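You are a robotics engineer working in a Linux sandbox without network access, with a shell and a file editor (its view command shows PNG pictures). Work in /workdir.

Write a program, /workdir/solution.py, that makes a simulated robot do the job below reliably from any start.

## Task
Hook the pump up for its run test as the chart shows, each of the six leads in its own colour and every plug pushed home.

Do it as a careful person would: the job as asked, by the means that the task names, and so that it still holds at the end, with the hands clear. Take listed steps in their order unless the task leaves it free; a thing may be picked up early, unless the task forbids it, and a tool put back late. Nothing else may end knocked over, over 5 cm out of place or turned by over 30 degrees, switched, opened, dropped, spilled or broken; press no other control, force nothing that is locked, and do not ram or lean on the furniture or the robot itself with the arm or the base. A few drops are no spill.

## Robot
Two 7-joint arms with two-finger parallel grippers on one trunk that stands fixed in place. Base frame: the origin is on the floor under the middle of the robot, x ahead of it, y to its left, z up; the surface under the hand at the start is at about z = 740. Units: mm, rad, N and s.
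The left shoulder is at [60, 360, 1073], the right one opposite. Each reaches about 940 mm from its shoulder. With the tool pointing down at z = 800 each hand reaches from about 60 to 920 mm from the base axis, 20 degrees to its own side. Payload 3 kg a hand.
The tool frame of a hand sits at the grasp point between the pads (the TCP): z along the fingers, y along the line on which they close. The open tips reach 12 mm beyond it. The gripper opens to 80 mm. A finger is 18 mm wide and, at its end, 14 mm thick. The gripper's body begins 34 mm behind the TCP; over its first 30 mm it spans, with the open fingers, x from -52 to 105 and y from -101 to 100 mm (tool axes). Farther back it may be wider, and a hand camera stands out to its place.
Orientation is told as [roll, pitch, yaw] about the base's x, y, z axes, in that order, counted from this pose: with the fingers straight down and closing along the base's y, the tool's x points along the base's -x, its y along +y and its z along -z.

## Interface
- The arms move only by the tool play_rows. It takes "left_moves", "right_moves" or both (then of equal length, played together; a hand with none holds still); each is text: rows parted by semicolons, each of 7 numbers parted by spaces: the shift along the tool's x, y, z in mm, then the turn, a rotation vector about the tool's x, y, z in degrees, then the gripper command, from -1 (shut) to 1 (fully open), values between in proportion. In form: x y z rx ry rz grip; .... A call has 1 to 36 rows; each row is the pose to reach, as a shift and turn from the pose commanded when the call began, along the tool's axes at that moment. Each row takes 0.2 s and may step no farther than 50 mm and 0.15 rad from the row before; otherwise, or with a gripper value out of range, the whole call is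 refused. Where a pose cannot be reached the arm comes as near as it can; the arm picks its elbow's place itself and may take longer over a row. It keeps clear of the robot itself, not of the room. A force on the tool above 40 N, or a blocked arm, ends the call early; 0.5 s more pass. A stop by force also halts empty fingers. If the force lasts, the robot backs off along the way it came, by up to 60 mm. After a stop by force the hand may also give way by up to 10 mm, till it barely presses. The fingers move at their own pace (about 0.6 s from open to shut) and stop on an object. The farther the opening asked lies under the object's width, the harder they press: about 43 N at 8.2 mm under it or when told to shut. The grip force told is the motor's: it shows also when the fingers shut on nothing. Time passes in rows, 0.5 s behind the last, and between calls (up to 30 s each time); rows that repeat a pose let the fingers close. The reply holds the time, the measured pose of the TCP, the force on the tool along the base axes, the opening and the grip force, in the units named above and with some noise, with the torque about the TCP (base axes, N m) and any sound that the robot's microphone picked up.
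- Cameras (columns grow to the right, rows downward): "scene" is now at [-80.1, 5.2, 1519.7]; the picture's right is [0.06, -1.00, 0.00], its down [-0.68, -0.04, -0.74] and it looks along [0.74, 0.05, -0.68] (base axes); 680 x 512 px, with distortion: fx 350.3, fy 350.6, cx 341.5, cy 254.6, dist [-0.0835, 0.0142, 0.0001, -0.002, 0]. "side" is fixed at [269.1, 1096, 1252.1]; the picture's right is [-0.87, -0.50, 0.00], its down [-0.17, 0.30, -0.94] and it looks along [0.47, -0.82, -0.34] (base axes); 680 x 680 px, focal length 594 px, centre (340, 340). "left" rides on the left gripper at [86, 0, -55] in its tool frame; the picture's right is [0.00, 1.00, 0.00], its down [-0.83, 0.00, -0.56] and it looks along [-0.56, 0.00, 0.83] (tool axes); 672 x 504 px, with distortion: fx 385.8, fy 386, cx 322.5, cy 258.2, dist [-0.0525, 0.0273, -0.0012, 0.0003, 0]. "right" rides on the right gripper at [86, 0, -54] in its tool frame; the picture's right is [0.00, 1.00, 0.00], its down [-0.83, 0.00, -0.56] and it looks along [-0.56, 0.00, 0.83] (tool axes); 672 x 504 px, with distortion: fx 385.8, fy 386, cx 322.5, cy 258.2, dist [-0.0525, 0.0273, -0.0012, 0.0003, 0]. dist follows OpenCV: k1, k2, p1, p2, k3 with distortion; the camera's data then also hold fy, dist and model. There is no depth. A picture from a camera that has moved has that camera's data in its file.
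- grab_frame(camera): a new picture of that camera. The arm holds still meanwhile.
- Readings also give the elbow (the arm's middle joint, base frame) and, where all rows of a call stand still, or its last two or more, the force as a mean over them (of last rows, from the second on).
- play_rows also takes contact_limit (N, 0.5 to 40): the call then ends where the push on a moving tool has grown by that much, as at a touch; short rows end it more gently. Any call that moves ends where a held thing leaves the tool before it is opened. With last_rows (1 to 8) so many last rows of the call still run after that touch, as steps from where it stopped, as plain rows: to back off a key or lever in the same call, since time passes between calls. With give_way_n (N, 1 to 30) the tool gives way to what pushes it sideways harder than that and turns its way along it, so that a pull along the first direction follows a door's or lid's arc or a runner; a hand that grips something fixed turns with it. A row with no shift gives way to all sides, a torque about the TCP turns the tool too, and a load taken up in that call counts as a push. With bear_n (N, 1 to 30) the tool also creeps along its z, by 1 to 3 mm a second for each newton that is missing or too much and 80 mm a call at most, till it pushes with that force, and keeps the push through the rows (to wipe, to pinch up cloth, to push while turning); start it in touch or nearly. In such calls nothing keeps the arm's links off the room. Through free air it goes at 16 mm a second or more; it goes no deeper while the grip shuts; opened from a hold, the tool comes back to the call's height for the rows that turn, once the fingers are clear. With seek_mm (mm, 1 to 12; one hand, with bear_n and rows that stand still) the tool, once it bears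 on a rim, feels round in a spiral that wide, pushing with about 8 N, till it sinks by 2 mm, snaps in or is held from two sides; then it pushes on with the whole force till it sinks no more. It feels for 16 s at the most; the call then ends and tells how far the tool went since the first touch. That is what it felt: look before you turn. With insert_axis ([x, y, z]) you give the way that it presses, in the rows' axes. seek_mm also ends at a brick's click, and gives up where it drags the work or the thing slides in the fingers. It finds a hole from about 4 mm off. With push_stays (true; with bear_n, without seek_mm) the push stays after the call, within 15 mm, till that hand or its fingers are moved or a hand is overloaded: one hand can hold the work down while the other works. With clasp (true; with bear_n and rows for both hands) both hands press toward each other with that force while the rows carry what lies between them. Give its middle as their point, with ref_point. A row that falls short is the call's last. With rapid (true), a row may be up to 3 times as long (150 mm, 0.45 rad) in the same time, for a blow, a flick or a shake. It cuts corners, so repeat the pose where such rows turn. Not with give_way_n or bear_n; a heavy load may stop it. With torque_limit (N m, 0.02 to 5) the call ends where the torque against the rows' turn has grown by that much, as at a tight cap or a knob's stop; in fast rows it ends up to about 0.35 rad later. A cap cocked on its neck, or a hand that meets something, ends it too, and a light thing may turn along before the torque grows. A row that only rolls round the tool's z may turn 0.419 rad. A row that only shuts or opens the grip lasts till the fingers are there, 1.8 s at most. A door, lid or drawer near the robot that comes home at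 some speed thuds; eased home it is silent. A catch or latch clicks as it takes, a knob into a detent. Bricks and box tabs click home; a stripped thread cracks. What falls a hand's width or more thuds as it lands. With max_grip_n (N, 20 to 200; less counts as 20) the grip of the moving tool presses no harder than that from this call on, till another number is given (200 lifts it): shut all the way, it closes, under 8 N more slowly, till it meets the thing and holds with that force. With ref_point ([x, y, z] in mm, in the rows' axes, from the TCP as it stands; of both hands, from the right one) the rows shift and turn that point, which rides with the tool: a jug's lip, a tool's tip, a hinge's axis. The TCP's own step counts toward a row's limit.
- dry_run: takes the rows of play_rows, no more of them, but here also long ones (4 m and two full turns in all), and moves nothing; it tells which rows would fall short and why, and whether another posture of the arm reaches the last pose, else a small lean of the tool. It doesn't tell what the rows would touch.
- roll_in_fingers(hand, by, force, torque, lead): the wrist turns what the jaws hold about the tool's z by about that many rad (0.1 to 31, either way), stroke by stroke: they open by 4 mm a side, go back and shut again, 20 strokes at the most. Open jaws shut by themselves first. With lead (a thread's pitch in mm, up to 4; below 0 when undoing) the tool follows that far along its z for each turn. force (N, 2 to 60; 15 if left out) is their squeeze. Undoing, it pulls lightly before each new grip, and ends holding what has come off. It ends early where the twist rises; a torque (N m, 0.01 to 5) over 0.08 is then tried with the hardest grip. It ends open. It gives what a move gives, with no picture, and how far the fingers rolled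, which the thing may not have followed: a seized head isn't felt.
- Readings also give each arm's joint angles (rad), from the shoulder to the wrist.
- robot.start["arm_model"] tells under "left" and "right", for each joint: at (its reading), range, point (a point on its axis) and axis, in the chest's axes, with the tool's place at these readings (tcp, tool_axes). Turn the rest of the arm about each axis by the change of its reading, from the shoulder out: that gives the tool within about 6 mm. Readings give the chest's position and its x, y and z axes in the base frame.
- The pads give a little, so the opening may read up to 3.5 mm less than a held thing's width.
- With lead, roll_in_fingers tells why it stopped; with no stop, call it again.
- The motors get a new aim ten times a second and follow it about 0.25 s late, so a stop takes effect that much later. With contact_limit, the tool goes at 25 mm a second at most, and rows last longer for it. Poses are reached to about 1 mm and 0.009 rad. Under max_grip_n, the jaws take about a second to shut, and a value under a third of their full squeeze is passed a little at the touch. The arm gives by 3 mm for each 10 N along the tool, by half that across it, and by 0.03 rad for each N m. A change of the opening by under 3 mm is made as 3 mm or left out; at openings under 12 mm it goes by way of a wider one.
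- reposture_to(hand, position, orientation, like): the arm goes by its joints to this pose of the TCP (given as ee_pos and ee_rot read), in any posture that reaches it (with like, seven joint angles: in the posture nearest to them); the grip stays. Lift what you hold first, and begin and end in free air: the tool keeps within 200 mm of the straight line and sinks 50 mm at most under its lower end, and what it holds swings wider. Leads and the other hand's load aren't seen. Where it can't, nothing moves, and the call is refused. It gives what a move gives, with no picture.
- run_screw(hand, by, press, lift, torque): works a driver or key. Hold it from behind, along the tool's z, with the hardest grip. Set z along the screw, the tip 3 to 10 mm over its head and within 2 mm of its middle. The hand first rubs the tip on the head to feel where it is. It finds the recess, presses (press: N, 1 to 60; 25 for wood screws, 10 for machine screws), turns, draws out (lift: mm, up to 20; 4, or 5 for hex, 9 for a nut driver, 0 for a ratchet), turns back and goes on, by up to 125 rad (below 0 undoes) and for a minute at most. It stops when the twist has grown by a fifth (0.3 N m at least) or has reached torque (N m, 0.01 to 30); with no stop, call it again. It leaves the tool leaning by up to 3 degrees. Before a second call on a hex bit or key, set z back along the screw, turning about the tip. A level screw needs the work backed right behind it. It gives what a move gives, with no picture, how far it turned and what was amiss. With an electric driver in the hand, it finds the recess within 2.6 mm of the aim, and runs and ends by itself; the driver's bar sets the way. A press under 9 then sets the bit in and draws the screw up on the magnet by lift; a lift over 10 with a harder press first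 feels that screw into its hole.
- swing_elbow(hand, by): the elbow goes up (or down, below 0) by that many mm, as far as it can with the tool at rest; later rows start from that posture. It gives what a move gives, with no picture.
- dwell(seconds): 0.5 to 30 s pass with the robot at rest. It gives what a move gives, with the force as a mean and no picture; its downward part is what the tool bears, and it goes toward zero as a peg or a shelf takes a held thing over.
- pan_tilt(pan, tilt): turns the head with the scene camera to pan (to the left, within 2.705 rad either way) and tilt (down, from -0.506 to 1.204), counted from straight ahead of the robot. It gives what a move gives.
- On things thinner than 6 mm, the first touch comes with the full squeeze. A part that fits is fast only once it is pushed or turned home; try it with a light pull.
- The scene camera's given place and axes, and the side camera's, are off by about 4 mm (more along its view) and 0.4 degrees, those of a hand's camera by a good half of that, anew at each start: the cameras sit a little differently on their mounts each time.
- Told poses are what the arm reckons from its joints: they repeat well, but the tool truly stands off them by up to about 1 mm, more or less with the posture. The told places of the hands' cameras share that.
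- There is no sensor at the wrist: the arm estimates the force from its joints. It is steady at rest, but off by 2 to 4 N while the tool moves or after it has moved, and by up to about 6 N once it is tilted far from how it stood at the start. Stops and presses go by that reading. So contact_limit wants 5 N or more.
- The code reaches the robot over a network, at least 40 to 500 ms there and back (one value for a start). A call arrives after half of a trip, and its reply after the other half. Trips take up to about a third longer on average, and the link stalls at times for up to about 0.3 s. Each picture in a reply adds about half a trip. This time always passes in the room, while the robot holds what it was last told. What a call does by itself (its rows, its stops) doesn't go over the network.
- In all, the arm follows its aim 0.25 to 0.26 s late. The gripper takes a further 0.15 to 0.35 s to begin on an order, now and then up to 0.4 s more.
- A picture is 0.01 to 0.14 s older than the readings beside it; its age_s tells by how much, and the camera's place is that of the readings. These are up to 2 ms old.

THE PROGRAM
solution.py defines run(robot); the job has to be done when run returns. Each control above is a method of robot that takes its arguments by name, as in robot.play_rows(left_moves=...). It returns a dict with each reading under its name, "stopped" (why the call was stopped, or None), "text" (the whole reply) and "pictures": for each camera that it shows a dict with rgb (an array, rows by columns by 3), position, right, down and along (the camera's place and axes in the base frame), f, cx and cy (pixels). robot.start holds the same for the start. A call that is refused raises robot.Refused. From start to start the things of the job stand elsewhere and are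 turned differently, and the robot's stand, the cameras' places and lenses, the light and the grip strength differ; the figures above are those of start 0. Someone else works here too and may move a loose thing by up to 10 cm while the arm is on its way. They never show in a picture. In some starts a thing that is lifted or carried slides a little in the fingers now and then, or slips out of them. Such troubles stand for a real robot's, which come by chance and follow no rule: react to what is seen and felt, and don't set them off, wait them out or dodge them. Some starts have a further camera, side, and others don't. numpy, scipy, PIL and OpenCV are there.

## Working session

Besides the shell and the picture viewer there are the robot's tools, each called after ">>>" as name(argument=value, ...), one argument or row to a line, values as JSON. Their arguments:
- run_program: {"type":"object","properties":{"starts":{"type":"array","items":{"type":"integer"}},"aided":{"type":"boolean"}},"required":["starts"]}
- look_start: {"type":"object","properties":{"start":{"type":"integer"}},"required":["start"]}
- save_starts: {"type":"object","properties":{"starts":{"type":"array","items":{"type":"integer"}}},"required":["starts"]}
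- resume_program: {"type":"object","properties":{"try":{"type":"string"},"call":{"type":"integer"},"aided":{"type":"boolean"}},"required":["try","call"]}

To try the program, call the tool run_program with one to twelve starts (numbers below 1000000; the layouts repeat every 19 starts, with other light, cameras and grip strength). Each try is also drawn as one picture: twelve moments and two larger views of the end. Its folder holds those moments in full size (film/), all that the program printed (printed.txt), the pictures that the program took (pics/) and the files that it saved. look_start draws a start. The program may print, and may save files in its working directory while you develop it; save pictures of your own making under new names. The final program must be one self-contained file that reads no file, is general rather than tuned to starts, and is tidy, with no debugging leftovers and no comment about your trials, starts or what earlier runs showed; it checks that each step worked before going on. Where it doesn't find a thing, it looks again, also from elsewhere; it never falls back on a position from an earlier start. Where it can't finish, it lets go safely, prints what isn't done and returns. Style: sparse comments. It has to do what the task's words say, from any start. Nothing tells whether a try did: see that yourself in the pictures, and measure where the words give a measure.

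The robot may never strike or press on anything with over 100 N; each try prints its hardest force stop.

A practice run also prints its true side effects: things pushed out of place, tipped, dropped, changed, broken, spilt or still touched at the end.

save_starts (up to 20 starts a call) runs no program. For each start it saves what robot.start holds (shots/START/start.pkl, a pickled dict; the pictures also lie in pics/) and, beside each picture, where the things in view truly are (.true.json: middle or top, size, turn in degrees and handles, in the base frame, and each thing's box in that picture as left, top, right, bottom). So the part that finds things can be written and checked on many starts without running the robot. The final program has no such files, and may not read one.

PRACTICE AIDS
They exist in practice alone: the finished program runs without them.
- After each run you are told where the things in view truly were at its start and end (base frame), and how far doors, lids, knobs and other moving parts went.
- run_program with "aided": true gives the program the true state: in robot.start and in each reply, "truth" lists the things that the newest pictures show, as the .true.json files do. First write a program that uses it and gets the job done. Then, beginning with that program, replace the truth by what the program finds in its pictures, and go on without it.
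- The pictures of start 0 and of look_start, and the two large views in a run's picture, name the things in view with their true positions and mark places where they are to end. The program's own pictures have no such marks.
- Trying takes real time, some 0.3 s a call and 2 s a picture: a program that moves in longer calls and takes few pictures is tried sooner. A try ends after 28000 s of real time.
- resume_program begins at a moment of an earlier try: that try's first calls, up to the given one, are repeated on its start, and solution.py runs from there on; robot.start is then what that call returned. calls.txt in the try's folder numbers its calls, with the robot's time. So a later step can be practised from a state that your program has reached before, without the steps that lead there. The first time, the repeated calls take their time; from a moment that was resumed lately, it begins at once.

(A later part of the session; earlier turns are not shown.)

```bash
cd /workdir; cat src/g_job.py
```

```text
# ---------------------------------------------------------------- the job

COLOUR_OF = {socket: colour for colour, sockets in CHART.items() for socket in sockets}
MOST_STEPS, MOST_TRIES = 80, 6


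def camera_over(x, y, z, pitch):
    R = tool_axes(0, pitch)
    return Pose(vec(x, y, z) - R @ CAMERA_AT, R)


class Job:
    def __init__(self, robot):
        self.arms = Arms(robot)
        _ARMS.append(self.arms)  #dev
        self.plugged = {}  # socket: whether its plug is known to be home
        self.tries = Counter()
        self.busy = None

    # ------------------------------------------------------------ looking

    def rest(self, arm):
        return self.arms.frame.inverse().then(camera_over(385, 450 * arm.side, BENCH_Z + 400, 0))

    def post(self, arm, x, y, pitch):
        """A pose for looking at the bench, y mm to the arm's own side of the rig's middle, or as near as it reaches."""
        y = max(y, 20 - arm.side * self.arms.frame.p[1])
        return camera_over(x, y * arm.side, 350, pitch)

    def views_from(self, poses):
        for arm in poses:
            arm.opening = 80
        ways = {arm: [Pose(vec(*arm.aim.p[:2], max(arm.aim.p[2], 170)), arm.aim.R), pose] for arm, pose in poses.items()}
        if self.arms.move(ways):
            for arm, pose in poses.items():
                if not arm.is_at(pose):
                    note("UNTWIST", arm.name, arm.pose, pose)  #dev
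                    arm.untwist(self.rest(arm))
            self.arms.move({arm: [pose] for arm, pose in poses.items()})
        return [arm.look() for arm in poses]

    def set_up(self):
        arms, start = self.arms, self.arms.readings
        uncalibrated = [arm for arm in arms if not arm.calibrate(start)]
        views = [arm.look(start) for arm in arms]
        rig = find_rig(views, BENCH_Z)
        for shift in (0, 200, -200):
            if rig is None:
                views = self.views_from({arm: camera_over(420, 230 * arm.side + shift, BENCH_Z + 370, 0) for arm in arms})
                rig = find_rig(views, BENCH_Z)
        if rig is None:
            raise Setback("the sockets are nowhere to be seen")
        arms.work_in(fit_rig(views, rig, SOCKETS, vec(5, 5, 2, 0.01, 0.01, 0.5), (8, 4, 2))[0])
        views = self.views_from({arm: self.post(arm, -345, 250, 0) for arm in arms})
        for arm in uncalibrated:
            arm.calibrate()
        self.edge = find_front_edge(views) or -200
        self.posts = {arm: self.post(arm, -190, 235, -15) for arm in arms}
        self.fixtures = find_fixtures(views + self.views_from(self.posts))
        note("rig", arms.frame, "edge", self.edge, [a.mount_error for a in arms], keep("setup", views=views, fixtures=self.fixtures))  #dev

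    def look_over(self):
        """Finds the loose plugs, from further poses too if some are missing."""
        views = self.views_from(self.posts)
        self.drop_pulled_plugs(views)
        self.survey_from(views)
        if len(self.plugs) + len(self.plugged) < len(SOCKETS):
            views += self.views_from({arm: self.post(arm, -250, 420, -8) for arm in self.arms})
            self.survey_from(views)
        note("survey", keep("survey", views=views, plugged=dict(self.plugged), edge=self.edge, fixtures=self.fixtures), len(self.plugs), "loose", len(self.plugged), "in")  #dev

    def survey_from(self, views):
        standing = [mouth_of(socket) + cuboid((-44, 0), (-9, 9), (-8, 8)) for socket in self.plugged]
        self.survey = Survey(views, ~self.fixtures & (CELLS[..., 0] > self.edge - 18), standing)
        self.plugs = [plug for colour in COLOURS for plug in self.survey.find_plugs(colour, len(self.free(colour)))]
        self.room = Room(self.survey, self.plugs, self.plugged, self.fixtures)

    def plug_in_socket(self, view, socket, mouth):
        """How deep the picture shows a plug in this socket, and how well it bears that out."""
        guesses = [Pose(mouth + (depth - PIN_TIP, 0, 0), turned(0, 0, roll))
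                   for depth in (HOME_DEPTH, 11, 6) for roll in (0, 30)]
        pose, share = best_fit(view, COLOUR_OF[socket], guesses, vec(2.5, 1, 0.2, 10, 1, 2), (5, 3, 2))
        return pose.at((PIN_TIP, 0, 0))[0] - mouth[0], share

    def drop_pulled_plugs(self, views):
        for socket in list(self.plugged):
            view = min(views, key=lambda view: abs(view.eye[1] - SOCKETS[socket]))
            empty = fit_rig([view], ORIGIN, [socket], vec(2, 2, 2, 0.01, 0.01, 0.01), (4, 2))[1]
            depth, share = self.plug_in_socket(view, socket, mouth_of(socket))
            if share < 0.55 or depth < 13.5: note("  seen", socket, depth, share, "empty", empty)  #dev
            if share < 0.45 and empty > 0.8:
                del self.plugged[socket]

    def inspect(self):
        """Looks closely at every plug in its socket; returns the mouths and depths of those not home."""
        loose = {}
        for low, high, _ in BOXES:
            pose = camera_over(-128, (low + high) / 2, 205, -6)
            way = [pose.moved((-30, 0, 60)), pose]
            arm = self.hand_for(way, pose.p[1])
            if arm is None:
                continue
            self.start_with(arm, way, 80)
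            view = arm.look()
            sockets = [socket for socket, y in SOCKETS.items() if low < y < high]
            rig, rig_share = fit_rig([view], ORIGIN, sockets, vec(1.5, 1.5, 1.5, 0.01, 0.01, 0.2), (5, 3, 2), self.plugged)
            note("inspect", keep("inspect", view=view, rig=rig), rig, rig_share)  #dev
            for socket in set(sockets) & set(self.plugged):
                depth, share = self.plug_in_socket(view, socket, rig.at(mouth_of(socket)))
                note("  ", socket, depth, share, self.plugged[socket])  #dev
                doubtful = depth < HOME_DEPTH - 2.2 and not self.tries["press", socket] > 1
                if doubtful or not self.plugged[socket]:
                    loose[socket] = rig.at(mouth_of(socket)), min(depth, HOME_DEPTH)
            arm.go(way[0])
        return loose

    # ------------------------------------------------------------ choosing

    def free(self, colour):
        return [socket for socket in CHART[colour] if socket not in self.plugged]

    def loose(self, colour):
        return sorted((plug for plug in self.plugs if plug.colour == colour), key=lambda plug: -plug.pose.p[1])

    def socket_for(self, plug):
        return self.free(plug.colour)[[p is plug for p in self.loose(plug.colour)].index(True)]

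    def unmatched_socket(self, colour):
        return (self.free(colour) * 2)[len(self.loose(colour))]

    def other_end(self, colour, plug):
        """Where the lead's other end is, and whether it is plugged in."""
        for socket in CHART[colour]:
            if socket in self.plugged:
                return mouth_of(socket) + (-40, 0, 0), True
        others = [other.pose.at((BOOT_END, 0, 0)) for other in self.loose(colour) if other is not plug]
        return (others[0] if others else None), False

    def course_to(self, colour, plug):
        """The cord's course from the lead's other end to this plug, or to where it is lost from sight."""
        other, _ = self.other_end(colour, plug)
        if other is None:
            ends = self.survey.trace(colour, plug.pose.p if plug else vec(CARRY_X, 0, 0))
            other = ends[-1] if len(ends) else np.zeros(3)
        return self.survey.trace(colour, other, plug and plug.pose.at((BOOT_END, 0, 0)))

    def burden(self, plug):
        """How much the cords that lie over its own would be disturbed if this plug were lifted."""
        course = self.course_to(plug.colour, plug)
        return sum((self.survey.crossings(plug.colour, course) / len(course)) ** 2) if len(course) else 0

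    def hand_for(self, way, y):
        """The hand that can go this way, by preference the one on the side of y."""
        for arm in sorted(self.arms, key=lambda arm: -arm.side * self.arms.frame.at((0, y, 0))[1]):
            in_range = all(arm.side * self.arms.frame.at(pose.p)[1] > -260 for pose in way)
            if in_range and self.room.passable(arm.rows_along(way, 25, 10)) and arm.can_go(way):
                return arm
        return None

    def start_with(self, arm, way, opening, later=()):
        """Sets one hand on its way, and takes the other aside if they would come close."""
        self.busy, arm.opening = arm, opening
        idle = self.arms.other(arm)
        if min(idle.side * (idle.aim.p[1] - pose.p[1]) for pose in (*way, *later)) < 370:
            idle.go(self.rest(idle))
        arm.go(way[0])
        arm.go(*way[1:], step=25)

    def side_grip(self, plug):
        """The side grip that has room at this plug, if any, and whether cords lie in its way."""
        grips = TESTER_GRIPS if self.socket_for(plug).startswith("tester") else SIDE_GRIPS
        heights = self.room.heights(plug)
        for allowed in () if self.room.covered(plug) else (CLEAR, ON_A_CORD):
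            for grip in self.room.grips_for(plug.pose, grips, heights, allowed):
                return grip, allowed > CLEAR
        return None, True

    def open_places(self, step):
        return grid(np.arange(self.edge + 28, CARRY_X + 3, step / 2), np.arange(-480, 481, step), BODY_FLAT)

    def place_cost(self, socket, heights, places, ahead):
        """How ill these places and directions suit a plug that waits to go into this socket."""
        x, y = places[:, 0], places[:, 1]
        own_y, socket_y = (self.arms.frame.at(points)[..., 1] for points in (places, mouth_of(socket)))
        reached = [(side * socket_y > -140) & (side * own_y > np.where(side * ahead[:, 1] > 0, -20, -140))
                   for side in HANDS.values()]
        return (self.room.crowding(heights, places, ahead) + 5 * ~np.any(reached, 0)
                + 0.06 * np.maximum(self.edge + 50 - x, 0) + 0.2 * np.maximum(x - CARRY_X, 0)
                + 0.025 * np.maximum(x + 165, 0) * (np.abs(y) < 300) + 0.005 * np.maximum(220 - np.abs(y), 0))

    def parking_places(self, plug, heights):
        """Poses in which the plug would lie free for the side grip, best first."""
        here, spots = plug.pose.p, self.open_places(12)
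        places = np.vstack([spots, spots])
        yaws = np.repeat((84, -84), len(spots))
        ahead = toward(yaws)
        other, anchored = self.other_end(plug.colour, plug)
        other = plug.pose.at((-CORD_LENGTH, 0, 0)) if other is None else other
        span, reach = np.linalg.norm((places - other)[:, :2], axis=1), CORD_LENGTH - 45 * anchored + 15
        cost = (self.place_cost(self.socket_for(plug), heights, places, ahead)
                + 0.002 * np.linalg.norm(places - here, axis=1) + 0.008 * np.abs(wrap(yaws - heading(plug.pose.R[:, 0])))
                + 0.01 * np.maximum(min(np.linalg.norm(here - other), reach - 30) - span, 0)
                + 1.5 * (np.sum(ahead * (places - other), 1) < 0))
        trail = places[:, None] + np.linspace(0.06, 0.5, 23)[:, None] * (other - places)[:, None]
        for neighbour in self.plugs:
            if neighbour.colour != plug.colour:
                cost += 0.04 * np.maximum(30 - np.linalg.norm((trail - neighbour.pose.p)[..., :2], axis=2).min(1), 0)
        twin = next((p for p in self.loose(plug.colour) if p is not plug and self.in_the_way(p)), None)
        if twin:
            away = np.sign(twin.pose.p[1] - here[1])
            apart = np.linalg.norm(places[:, None] - spots, axis=2) * (away * (spots[:, 1] - places[:, 1:2]) > 0)
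            later = self.place_cost(self.socket_for(twin), heights, spots, toward(np.full(len(spots), 84 * away)))
            cost += np.min(later + 0.01 * np.maximum(510 - apart, 0) + 9 * (apart > CORD_LENGTH + 35), axis=1)
        cost += (1 if anchored else 0.008 if twin else 0.05) * np.maximum(span - reach, 0)
        for _ in range(8):
            best = np.argmin(cost)
            note("   park", places[best], yaws[best], cost[best])  #dev
            yield Pose(places[best], turned(yaws[best]))
            cost[(np.linalg.norm(places - places[best], axis=1) < 30) & (yaws == yaws[best])] = np.inf

    def in_the_way(self, plug):
        """Whether the plug lies so near the boxes that it must be moved before leads hang over it."""
        return plug.pose.p[0] > -104 and self.side_grip(plug)[0] is None

    def choices(self):
        """The steps that could come next, most fitting first."""
        steps = []
        for colour in COLOURS:
            plugs = self.loose(colour)
            missing, begun = len(self.free(colour)) - len(plugs), len(self.free(colour)) == 1
            if missing:
                course = self.course_to(colour, None)
                off_bench = len(course) and course[-1, 0] < self.edge + 20
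                steps.append((0 if off_bench else 9 if begun else 14, self.pull_out, colour, None))
            grips, burdens = [self.side_grip(plug) for plug in plugs], [self.burden(plug) for plug in plugs]
            trouble = sum(2 * (grip is None) + 0.7 * crowded for grip, crowded in grips) + 0.7 * sum(burdens) + 3 * missing
            inmost = min([abs(plug.pose.p[1]) for plug in plugs], default=0)
            hindmost = max([plug.pose.p[0] for plug in plugs], default=0)
            rank = 7 if begun else 10 + trouble + inmost / 250 - 1.2 * (colour == "black") - (hindmost > -104)
            for plug, (grip, crowded), burden in zip(plugs, grips, burdens):
                if grip:
                    other, _ = self.other_end(colour, plug)
                    span = 0 if other is None else np.linalg.norm(mouth_of(self.socket_for(plug)) - (70, 0, 0) - other)
                    steps.append((rank + max(span - 420, 0) / 100 - 0.3 * crowded, self.plug_in, colour, plug))
                if self.in_the_way(plug):
                    moving = 2 + plug.pose.p[0] / 100 + 0.4 * burden
                else:
                    moving = (10 if begun else 13) + 0.5 * burden + (2.5 - crowded if grip else 0)
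                steps += [(moving, self.relay, colour, plug), (moving + 4, self.pull_out, colour, plug)]
        return sorted(steps, key=lambda step: step[0] + 1.8 * self.tries[self.key(*step[1:])])

    def key(self, action, colour, plug):
        return action.__name__, colour, plug and self.socket_for(plug), len(self.free(colour))

    # ------------------------------------------------------------ the steps: each returns False if it can't begin

    def plug_in(self, colour, plug):
        socket = self.socket_for(plug)
        grip, crowded = self.side_grip(plug)
        mouth, tool = mouth_of(socket), grip.on(plug.pose)
        low, high, _ = box_of(socket)
        inward = np.sign((low + high) / 2 - mouth[1])
        facing = tool_axes(0, grip.pitch)
        showing = Pose(mouth + (-100, 57 * inward, 22), facing)
        lifted = Pose(vec(min(tool.p[0], CARRY_X), tool.p[1], CARRY_Z), tool.R)
        carry = [lifted, Pose(vec(CARRY_X, showing.p[1], CARRY_Z), facing), showing]
        home = Pose(mouth + (-30, 0, 30), facing)
        arm = self.hand_for([*hover_over(tool), tool, tool.moved((0, 0, 45)), *carry, home], (tool.p[1] + mouth[1]) / 2)
        if arm is None:
            return False
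        note("PLUG IN", colour, socket, arm.name, plug.pose, grip, "crowded" * crowded)  #dev
        self.start_with(arm, hover_over(tool), grip.opening, [showing, home])
        held = take(arm, plug, grip, crowded)
        taken = arm.aim
        arm.go(taken.moved((0, 0, 45)), *carry, step=CARRY_STEP)
        view = arm.look()
        rig, share = fit_rig([view], ORIGIN, [socket], vec(0.01, 2, 2, 0.01, 0.01, 0.01), (8, 4, 2))
        mouth = rig.at(mouth) if share > 0.55 else mouth
        note("mouth", mouth - mouth_of(socket), share, "F", arm.force)  #dev
        held, share = see_in_hand(arm, view, colour, held, True)
        if self.sound_grip(colour, held, share):
            arm.go(lined_up(held, mouth, -45).moved((0, 0, 18)), lined_up(held, mouth, -12).moved((0, 0, 12)), step=12)
            if self.insert(arm, colour, socket, held, mouth):
                return True
            arm.go(arm.aim.moved((-20, 0, 20)), step=12)
        arm.go(*carry[1::-1], step=CARRY_STEP)
        put_down(arm, taken, grip.opening)
        raise Setback("the plug sat badly in the fingers")

    @staticmethod
    def sound_grip(colour, held, share):
        pitch = pitch_of(lined_up(held, np.zeros(3), 0))
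        return share > (0.2 if colour == "black" else 0.42) and 19 < pitch < 42

    def insert(self, arm, colour, socket, held, mouth):
        for attempt, (dy, dz) in enumerate(((0, 0), (0, 0), (0, -1.8), (0, 1.8), (1.8, 0), (-1.8, 0))):
            aim = mouth + (0, dy, dz)
            arm.go(lined_up(held, aim, -8), step=20)
            seen, share = see_in_hand(arm, arm.look(), colour, held, attempt > 0 or arm.gap < 11.4)
            held = seen if self.sound_grip(colour, seen, share) else held
            allowed = depth_allowed(held, socket)
            if allowed < 6 or (attempt and held is not seen):
                return False
            arm.go(lined_up(held, aim, -3), step=20)
            push = Push(arm, held, aim)
            note("tip", arm.pose.then(held).at((PIN_TIP, 0, 0)) - aim, "allowed", allowed, "pitch", pitch_of(arm.pose))  #dev
            if push.start(min(allowed, 10.5)):
                self.plugged[socket] = False
                self.plugged[socket] = push.finish() if allowed > HOME_DEPTH else self.arms.snapped
                depth = min(push.depth, HOME_DEPTH)
                push.let_go()
                if not self.plugged[socket]:
                    self.plugged[socket] = press_home(arm, aim, depth)
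                back_away(arm)
                note("DONE", socket, self.plugged[socket])  #dev
                return True
        arm.go(lined_up(held, mouth, -8), step=20)
        return False

    def relay(self, colour, plug):
        """Carries a plug that the side grip can't get at to where it can."""
        grips = [] if self.room.covered(plug) else self.room.grips_for(plug.pose, END_GRIPS, self.room.heights(plug))
        by_side = {np.sign(grip.turn): grip for grip in grips[::-1]}
        grips = sorted(by_side.values(), key=lambda grip: abs(wrap(heading(plug.pose.R[:, 0]) + grip.turn)))
        heights = self.room.heights(plug, colour)
        for place in self.parking_places(plug, heights) if grips else ():
            for grip in grips if self.room.grips_for(place, SIDE_GRIPS, heights, ON_A_CORD) else ():
                square = grip._replace(turn=90 * np.sign(grip.turn))
                tool, target = grip.on(plug.pose), square.on(place)
                carry = [tool.moved((-3, 0, 14)), tool.moved((-16, 0, 60)), target.moved((0, 0, 65))]
                fits = self.room.grips_for(place, [square], heights, ON_A_CORD)
                arm = fits and self.hand_for([*hover_over(tool), tool, *carry, target], tool.p[1])
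                if arm:
                    note("RELAY", colour, arm.name, plug.pose, "to", place, grip)  #dev
                    self.start_with(arm, hover_over(tool), grip.opening, [target])
                    take(arm, plug, grip)
                    arm.go(arm.aim.moved((-3, 0, 14)), *carry[1:], step=CARRY_STEP)
                    if arm.gap < 24:
                        raise Setback("the plug slipped out")
                    put_down(arm, target, grip.opening)
                    return True
        return False

    def pinches(self, colour, course):
        """Places along the course and hand poses that have room to pinch the cord there, from the far end back."""
        heights = self.room.heights(None, colour)
        k = len(course) - 20
        while k > 30:
            found = False
            if course[k, 0] > self.edge + 12 and self.room.cords[colour][cell_of(course[k])]:
                yaw = heading(course[k + 7] - course[k - 7])
                for turn, pitch in ((0, 0), (180, 0), (0, 22), (180, 22), (30, 20), (-30, 20), (150, 20), (-150, 20)):
                    tool = Pose(vec(*course[k, :2], tip_height(pitch)), tool_axes(yaw + turn, pitch))
                    if self.room.intrusion(heights, tool, CORD_OPENING + 3, 0) < CLEAR:
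                        found = True
                        yield k, tool
            k -= 40 if found else 5

    def pull_out(self, colour, plug):
        """Draws a plug that is hidden, hemmed in or off the bench into the open by its cord."""
        course = self.course_to(colour, plug)
        anchored = self.other_end(colour, plug)[1]
        socket = self.socket_for(plug) if plug else self.unmatched_socket(colour)
        heights = self.room.heights(plug, colour)
        targets = self.open_places(16)
        for k, tool in islice(self.pinches(colour, course), 10):
            end = plug.pose.p if plug else course[-1]
            tail = (len(course) if plug else np.clip(CORD_LENGTH, len(course), len(course) + 120)) - k - BOOT_END
            lift = min(0.6 * tail, 100)
            trailing, gap = np.sqrt(tail ** 2 - lift ** 2), np.linalg.norm((end - targets)[:, :2], axis=1)
            ahead = unit((end - targets) * (1, 1, 0))
            cost = (self.place_cost(socket, heights, targets + trailing * ahead, ahead)
                    + 0.1 * np.maximum(trailing + 40 - gap, 0) + 0.012 * np.linalg.norm(targets - tool.p, axis=1)
                    + (1 if anchored else 0.03) * np.maximum(np.linalg.norm(targets - course[0], axis=1) - k + 15, 0))
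            target = targets[np.argmin(cost)]
            way = [tool.moved((0, 0, 14)), Pose(vec(*target[:2], 14 + lift), tool.R), Pose(vec(*target[:2], 26), tool.R)]
            arm = self.hand_for([*hover_over(tool), tool, *way], tool.p[1])
            if arm:
                note("PULL", colour, arm.name, "pinch", tool, "tail", tail, "traced", len(course), "to", target, cost.min(), end)  #dev
                self.start_with(arm, hover_over(tool), CORD_OPENING, way)
                take_cord(arm, colour, tool)
                if arm.move(*way, step=15, contact_limit=14):
                    raise Setback("the cord didn't follow")
                arm.set_fingers(CORD_OPENING)
                arm.go(arm.aim.moved((0, 0, 90)))
                return True
        return False

    def press_again(self, socket, mouth, depth):
        way = [Pose(mouth + offset, tool_axes(0, 38)) for offset in ((-75, 0, 110), (depth - 45, 0, 28))]
        self.tries["press", socket] += 1
        arm = self.hand_for(way, mouth[1])
        if arm:
            note("PRESS", socket, depth)  #dev
            self.start_with(arm, way, SIDE_OPENING)
            self.plugged[socket] = press_home(arm, mouth, depth)
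            back_away(arm)

    # ------------------------------------------------------------ the whole

    def let_go(self):
        """Lowers what the busy hand may hold, opens it and lifts it clear."""
        arm = self.busy
        if arm is None:
            return
        arm.aim = arm.pose
        if arm.opening == 0:
            in_socket = arm.pose.p[0] > -42 and 30 < arm.pose.p[2] < 62 and arm.gap < 15
            if arm.gap > 1 and arm.pose.p[2] > 30 and not in_socket:
                over = vec(np.clip(arm.aim.p[0], self.edge + 40, CARRY_X), *arm.aim.p[1:])
                arm.move(Pose(over, arm.aim.R), Pose(vec(*over[:2], 34), arm.aim.R), step=25)
                arm.move(arm.aim.moved((0, 0, -16)), step=2, contact_limit=5)
            arm.set_fingers(max(arm.gap + 9, SIDE_OPENING))
        if arm.pose.p[2] < 130:
            arm.move(arm.aim.moved((-4, 0, 16)), arm.aim.moved((-20, 0, 90)), step=25)

    def step(self):
        """Does the next thing that needs doing; tells whether there was one."""
        self.look_over()
        if len(self.plugged) == len(SOCKETS):
            loose = {s: seen for s, seen in self.inspect().items() if self.tries["press", s] < 4}
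            for socket, (mouth, depth) in loose.items():
                self.press_again(socket, mouth, depth)
            return bool(loose)
        for _, action, colour, plug in self.choices():
            key = self.key(action, colour, plug)
            if self.tries[key] < MOST_TRIES:
                self.tries[key] += 1
                if action(colour, plug):
                    return True
                self.tries[key] -= 1
        return False

    def work(self):
        self.set_up()
        for _ in range(MOST_STEPS):
            try:
                if not self.step():
                    break
            except (Setback, self.arms.robot.Refused) as setback:
                print("Trying anew:", setback)
                note("SETBACK", setback)  #dev
                self.let_go()
            self.busy = None
        for arm in self.arms:
            arm.opening = 80
        self.arms.move({arm: [post] for arm, post in self.posts.items()})


def run(robot):
    robot = Spy(robot)  #dev
    job = Job(robot)
    try:
        job.work()
    except (Setback, robot.Refused) as setback:
        print("Stopped:", setback)
    undone = [f"{COLOUR_OF[socket]} plug in {socket}" for socket in SOCKETS if not job.plugged.get(socket)]
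    print("Not done: " + ", ".join(undone) if undone else "All six leads are plugged home.")
```

```bash
cd /workdir; cat src/b_fit.py
```

```text
# ---------------------------------------------------------------- pictures and model fitting

def sample(image, uv):
    uv = np.asarray(uv, np.float32)
    return cv2.remap(image, uv[..., 0], uv[..., 1], cv2.INTER_LINEAR, borderMode=cv2.BORDER_REPLICATE)


def disc(diameter):
    return cv2.getStructuringElement(cv2.MORPH_ELLIPSE, (diameter, diameter))


def cuboid(x, y, z):
    return np.array([(a, b, c) for a in x for b in y for c in z], float)


def finger_parts(gap):
    """The convex parts of both fingers, as corner points in tool axes."""
    parts = []
    for side in (1, -1):
        tip = cuboid((-PAD_HALF, PAD_HALF), (0, FINGER_THICK), (PAD_TOP, PAD_TIP))
        shank = np.vstack([cuboid((-10, 10), (PAD_THICK, 16), (PAD_TOP,)), cuboid((-11, 11), (17, 27), (-25,))])
        root = cuboid((-11, 11), (11, 27), (-37, -25))
        parts += [(part + (0, gap / 2, 0)) * (1, side, 1) for part in (tip, shank, root)]
    return parts


class View:
    """A hand camera's picture, with the tool pose and finger gap at which it was taken."""

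    def __init__(self, picture, frame, tool, gap, mount_error):
        self.rgb = picture["rgb"].astype(np.float32)
        self.size = vec(*self.rgb.shape[1::-1])
        self.axes = np.array([picture["right"], picture["down"], picture["along"]], float) @ frame.R
        self.eye = frame.local(picture["position"]) + tool.R @ mount_error
        self.focal = vec(picture["f"], picture.get("fy", picture["f"]))
        self.centre = vec(picture["cx"], picture["cy"])
        self.dist = np.asarray(picture.get("dist", np.zeros(5)), float)
        self.tool, self.gap = tool, gap
        self.features = {}

    def project(self, points):
        c = (np.asarray(points, float) - self.eye) @ self.axes.T
        depth = np.maximum(c[..., 2], 1.0)
        x, y = np.clip(c[..., 0] / depth, -1.6, 1.6), np.clip(c[..., 1] / depth, -1.6, 1.6)
        k1, k2, p1, p2, k3 = self.dist
        r = x * x + y * y
        s = 1 + r * (k1 + r * (k2 + r * k3))
        bent = [x * s + 2 * p1 * x * y + p2 * (r + 2 * x * x), y * s + p1 * (r + 2 * y * y) + 2 * p2 * x * y]
        return np.stack(bent, -1) * self.focal + self.centre

    def on_level(self, uv, z):
        K = np.array([[self.focal[0], 0, self.centre[0]], [0, self.focal[1], self.centre[1]], [0, 0, 1]])
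        x, y = cv2.undistortPoints(np.array([[uv]], float), K, self.dist).ravel()
        ray = vec(x, y, 1) @ self.axes
        return self.eye + ray * (z - self.eye[2]) / min(ray[2], -1e-3)

    def shows(self, uv, border=3):
        return np.all((uv > border) & (uv < self.size - 1 - border), axis=-1)

    def fingers(self):
        return [self.project(self.tool.at(part)) for part in finger_parts(self.gap)]

    def feature(self, name):
        """A picture that is high where things have this colour."""
        if name.startswith("not "):
            return 0.5 * self.feature("black") - 0.7 * self.feature(name[4:])
        if name not in self.features:
            r, g, b = cv2.split(cv2.GaussianBlur(self.rgb, (0, 0), 0.6) / (self.rgb.mean() + 10))
            self.features[name] = {
                "red": lambda: r - np.maximum(g, b),
                "blue": lambda: (b - np.maximum(r, g)) * 1.5,
                "green": lambda: (g - np.maximum(r, b)) * 2,
                "yellow": lambda: np.minimum(r, 1.3 * g) - b,
                "white": lambda: np.minimum(np.minimum(r, g), b),
                "black": lambda: -np.maximum(np.maximum(r, g), b) * 1.6,
            }[name]().astype(np.float32)
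        return self.features[name]


# Short straight edges in a model's frame, each with a point on its inner side and the colour there.
Edges = namedtuple("Edges", "start end inner colour")


def edges_along(corners, inner, colour, piece=4.0, measured_on=None):
    lengths = np.linalg.norm(np.diff(corners if measured_on is None else measured_on, axis=0), axis=1)
    points = [corners[0]]
    for a, b, length in zip(corners, corners[1:], lengths):
        points += list(np.linspace(a, b, 1 + max(1, round(length / piece)))[1:])
    points = np.array(points)
    n = len(points) - 1
    return Edges(points[:-1], points[1:], np.tile(inner, (n, 1)), np.full(n, colour, object))


def joined(groups):
    return Edges(*(np.concatenate(parts) for parts in zip(*groups)))


def silhouette(view, pose, corners, colour, piece):
    uv = view.project(pose.at(corners)).astype(np.float32)
    kept = cv2.approxPolyDP(cv2.convexHull(uv), 0.4, True)[:, 0]
    order = [np.abs(uv - point).sum(1).argmin() for point in (*kept, kept[0])]
    return edges_along(corners[order], corners.mean(0), colour, piece, view.project(pose.at(corners[order])))


def unhidden(view, pose, edges, covers=(), margin=1.5):
    """The edges that lie in the picture, clear of the fingers and of these convex picture regions."""
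    points = pose.at((edges.start + edges.end) / 2)
    uv = view.project(points)

    def clear_of(regions):
        hulls = [cv2.convexHull(region.astype(np.float32)) for region in regions]
        return np.array([all(cv2.pointPolygonTest(h, p, True) < -margin for h in hulls) for p in uv.tolist()], bool)

    before_fingers = view.tool.local(points)[:, 0] > PAD_HALF - 2.5
    keep = view.shows(uv) & clear_of(covers) & (before_fingers | clear_of(view.fingers()))
    return Edges(*(part[keep] for part in edges))


def measure_edges(view, pose, edges, reach):
    """Where the picture has each edge: its place, its outward normal and its strength."""
    a, b, inner = (view.project(pose.at(part)) for part in edges[:3])
    middle = view.project(pose.at((edges.start + edges.end) / 2))
    normal = unit((b - a)[:, ::-1] * (1, -1))
    normal *= np.where(np.sum(normal * (middle - inner), 1) < 0, -1, 1)[:, None]
    offsets = np.arange(-reach - 1.5, reach + 1.6, 0.5)
    profile = np.zeros((len(a), len(offsets)))
    for colour in set(edges.colour):
        chosen = edges.colour == colour
        for t in (-0.3, -0.1, 0.1, 0.3):
            uv = (middle + t * (b - a))[chosen, None] + offsets[:, None] * normal[chosen, None]
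            profile[chosen] += sample(view.feature(colour), uv) / 4
    drop, offsets = profile[:, :-4] - profile[:, 4:], offsets[2:-2]
    rows = np.arange(len(a))
    best = 1 + np.argmax((drop * (1 - 0.3 * (offsets / reach) ** 2))[:, 1:-1], 1)
    before, peak, after = (drop[rows, best + k] for k in (-1, 0, 1))
    fine = np.clip((before - after) / np.minimum(2 * (before - 2 * peak + after), -1e-6), -1, 1)
    strength = np.where((peak >= 0.9 * before) & (peak >= 0.9 * after), np.clip((peak - 0.03) / 0.15, 0, 1), 0)
    return middle + (offsets[best] + 0.5 * fine)[:, None] * normal, normal, strength


def align(views, outline, pose, spread, reaches):
    """Fits a model's pose to the pictures' edges; returns it and the share of edges that agree.

    outline(view, pose) gives the visible edges; spread is how far (mm, degrees) the pose may be off.
    """
    spread = np.append(spread[:3], np.radians(spread[3:]))
    start, step, share = pose, np.zeros(6), 0.0
    for reach in reaches:
        pose, found = start.nudged(step), []
        for view in views:
            edges = outline(view, pose)
            if len(edges.start):
                found.append((view, (edges.start + edges.end) / 2, *measure_edges(view, pose, edges, reach)))
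        if not found:
            return pose, 0.0

        def misses(trial):
            moved = start.nudged(trial)
            return np.concatenate([np.sum((v.project(moved.at(m)) - uv) * n, 1) for v, m, uv, n, _ in found])

        strength = np.concatenate([f[4] for f in found])
        miss = misses(step)
        J = np.stack([(misses(step + 0.01 * e) - miss) / 0.01 for e in np.diag(spread)], 1)
        for scale in (reach, reach / 2, max(reach / 4, 0.6), max(reach / 5, 0.6)):
            weight = strength / (1 + (miss / scale) ** 2) ** 2 / 0.6 ** 2
            change = np.linalg.solve(J.T @ (J * weight[:, None]) + np.eye(6), -J.T @ (weight * miss) - step / spread)
            step = step + change * spread
            miss = misses(step)
        share = float(np.mean((strength > 0.2) & (np.abs(miss) < 1.3)))
    return start.nudged(step), share


def pad_outline(view, pose):
    """The borders between each dark pad and its light finger."""
    groups = []
    for side in (1, -1):
        y, inner = view.gap / 2 + PAD_THICK, vec(PAD_HALF - 3, view.gap / 2 + 3, PAD_TOP + 1) * (1, side, 1)
        for ends in (((PAD_HALF, y, PAD_TOP + 2), (PAD_HALF, y, PAD_TIP - 3)),
                     ((PAD_HALF - 2, y - PAD_STEP, PAD_TOP), (3 - PAD_HALF, y - PAD_STEP, PAD_TOP))):
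            groups.append(edges_along(np.array(ends) * (1, side, 1), inner, "black", 2.0))
    return joined(groups)


def ring(x, radius, count=12):
    angle = np.arange(count) * 2 * np.pi / count
    return np.stack([np.full(count, float(x)), radius * np.cos(angle), radius * np.sin(angle)], 1)


def mouth_of(socket):
    return vec(0, SOCKETS[socket], SOCKET_Z)


def box_of(socket):
    return next(box for box in BOXES if box[0] < SOCKETS[socket] < box[1])


def socket_edges(socket, upper_only):
    corners = ring(0, SOCKET_RADIUS / np.cos(np.pi / 16), 16) + mouth_of(socket)
    return edges_along(corners[1:8] if upper_only else np.vstack([corners, corners[:1]]), mouth_of(socket), "black")


def socket_spots(view, z):
    """Places at height z where the picture shows a dark disc of a socket's size."""
    dark = -np.log(cv2.GaussianBlur(view.rgb, (0, 0), 0.6).max(2) + 15)
    mask = (cv2.morphologyEx(dark, cv2.MORPH_TOPHAT, disc(41)) > 0.47).astype(np.uint8)
    spots = []
    for contour in cv2.findContours(mask, cv2.RETR_LIST, cv2.CHAIN_APPROX_NONE)[0]:
        area = cv2.contourArea(contour)
        if area < 30 or area < 0.85 * cv2.contourArea(cv2.convexHull(contour)):
            continue
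        spot = view.on_level(contour.mean((0, 1)), z)
        expected = cv2.contourArea(view.project(spot + ring(0, SOCKET_RADIUS)).astype(np.float32))
        if 0.6 * expected < area < 1.6 * expected:
            spots.append(spot)
    return spots


def find_rig(views, bench_z):
    """The rig's pose from the pattern of its sockets, or None."""
    spots = np.array([s for view in views for s in socket_spots(view, bench_z + SOCKET_Z)]).reshape(-1, 3)
    row = vec(*SOCKETS.values())
    best, rig = 6.5, None
    for a in spots:
        for b in spots:
            if np.linalg.norm(a - b) < 100 or abs(wrap(heading(a - b) - 90)) > 35:
                continue
            axes = turned(heading(a - b) - 90)
            local = (spots - a) @ axes
            for y in row:
                miss = np.hypot(local[:, :1], local[:, 1:2] + y - row).min(0)
                score = np.sum(np.maximum(1 - (miss / 11) ** 2, 0))
                if score > best:
                    best, rig = score, Pose(a - axes @ vec(0, y, SOCKET_Z), axes)
    return rig


def fit_rig(views, rig, sockets, spread, reaches, plugged=()):
    edges = joined([socket_edges(socket, socket in plugged) for socket in sockets])
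    return align(views, lambda view, pose: unhidden(view, pose, edges, margin=3), rig, spread, reaches)


def plug_body():
    return np.vstack([ring(-BODY_HALF, BODY_RADIUS - CHAMFER, 6), ring(CHAMFER - BODY_HALF, BODY_RADIUS, 6),
                      ring(BODY_HALF - CHAMFER / 2, BODY_RADIUS, 6), ring(BODY_HALF, BODY_RADIUS - CHAMFER / 2, 6)])


def rod(start, end, radius):
    return np.vstack([ring(start, radius), ring(end, radius)])


def plug_outline(colour):
    """Makes the outline function of a plug: body, boot and pin, each where the others leave it in sight."""
    body, boot = plug_body(), rod(BOOT_END, -BODY_HALF, BOOT_RADIUS)
    pin = np.vstack([rod(BODY_HALF, PIN_TIP - 1.5, PIN_RADIUS), ring(PIN_TIP, 0.7)])
    cord = rod(BOOT_END - 4, BOOT_END, CORD_RADIUS)

    def outline(view, pose):
        on_body, on_boot, on_pin, on_cord = (view.project(pose.at(part)) for part in (body, boot, pin, cord))
        from_behind = pose.local(view.eye)[0] < -BODY_HALF
        parts = (
            (body, colour, [on_boot, on_cord] if from_behind else [on_pin]),
            (boot, "black" if colour == "black" else "not " + colour,
             [on_cord] if from_behind and colour != "black" else [on_cord, on_body]),
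            (pin, "yellow", [on_body]),
        )
        return joined([unhidden(view, pose, silhouette(view, pose, part, paint, 5.0), covers)
                       for part, paint, covers in parts])

    return outline


def best_fit(view, colour, guesses, spread, reaches):
    """The best of the plug fits that begin at these poses; the first is preferred."""
    fits = [align([view], plug_outline(colour), guess, spread, reaches) for guess in guesses]
    return max(fits, key=lambda fit: fit[1] + 0.04 * (fit is fits[0]))
```

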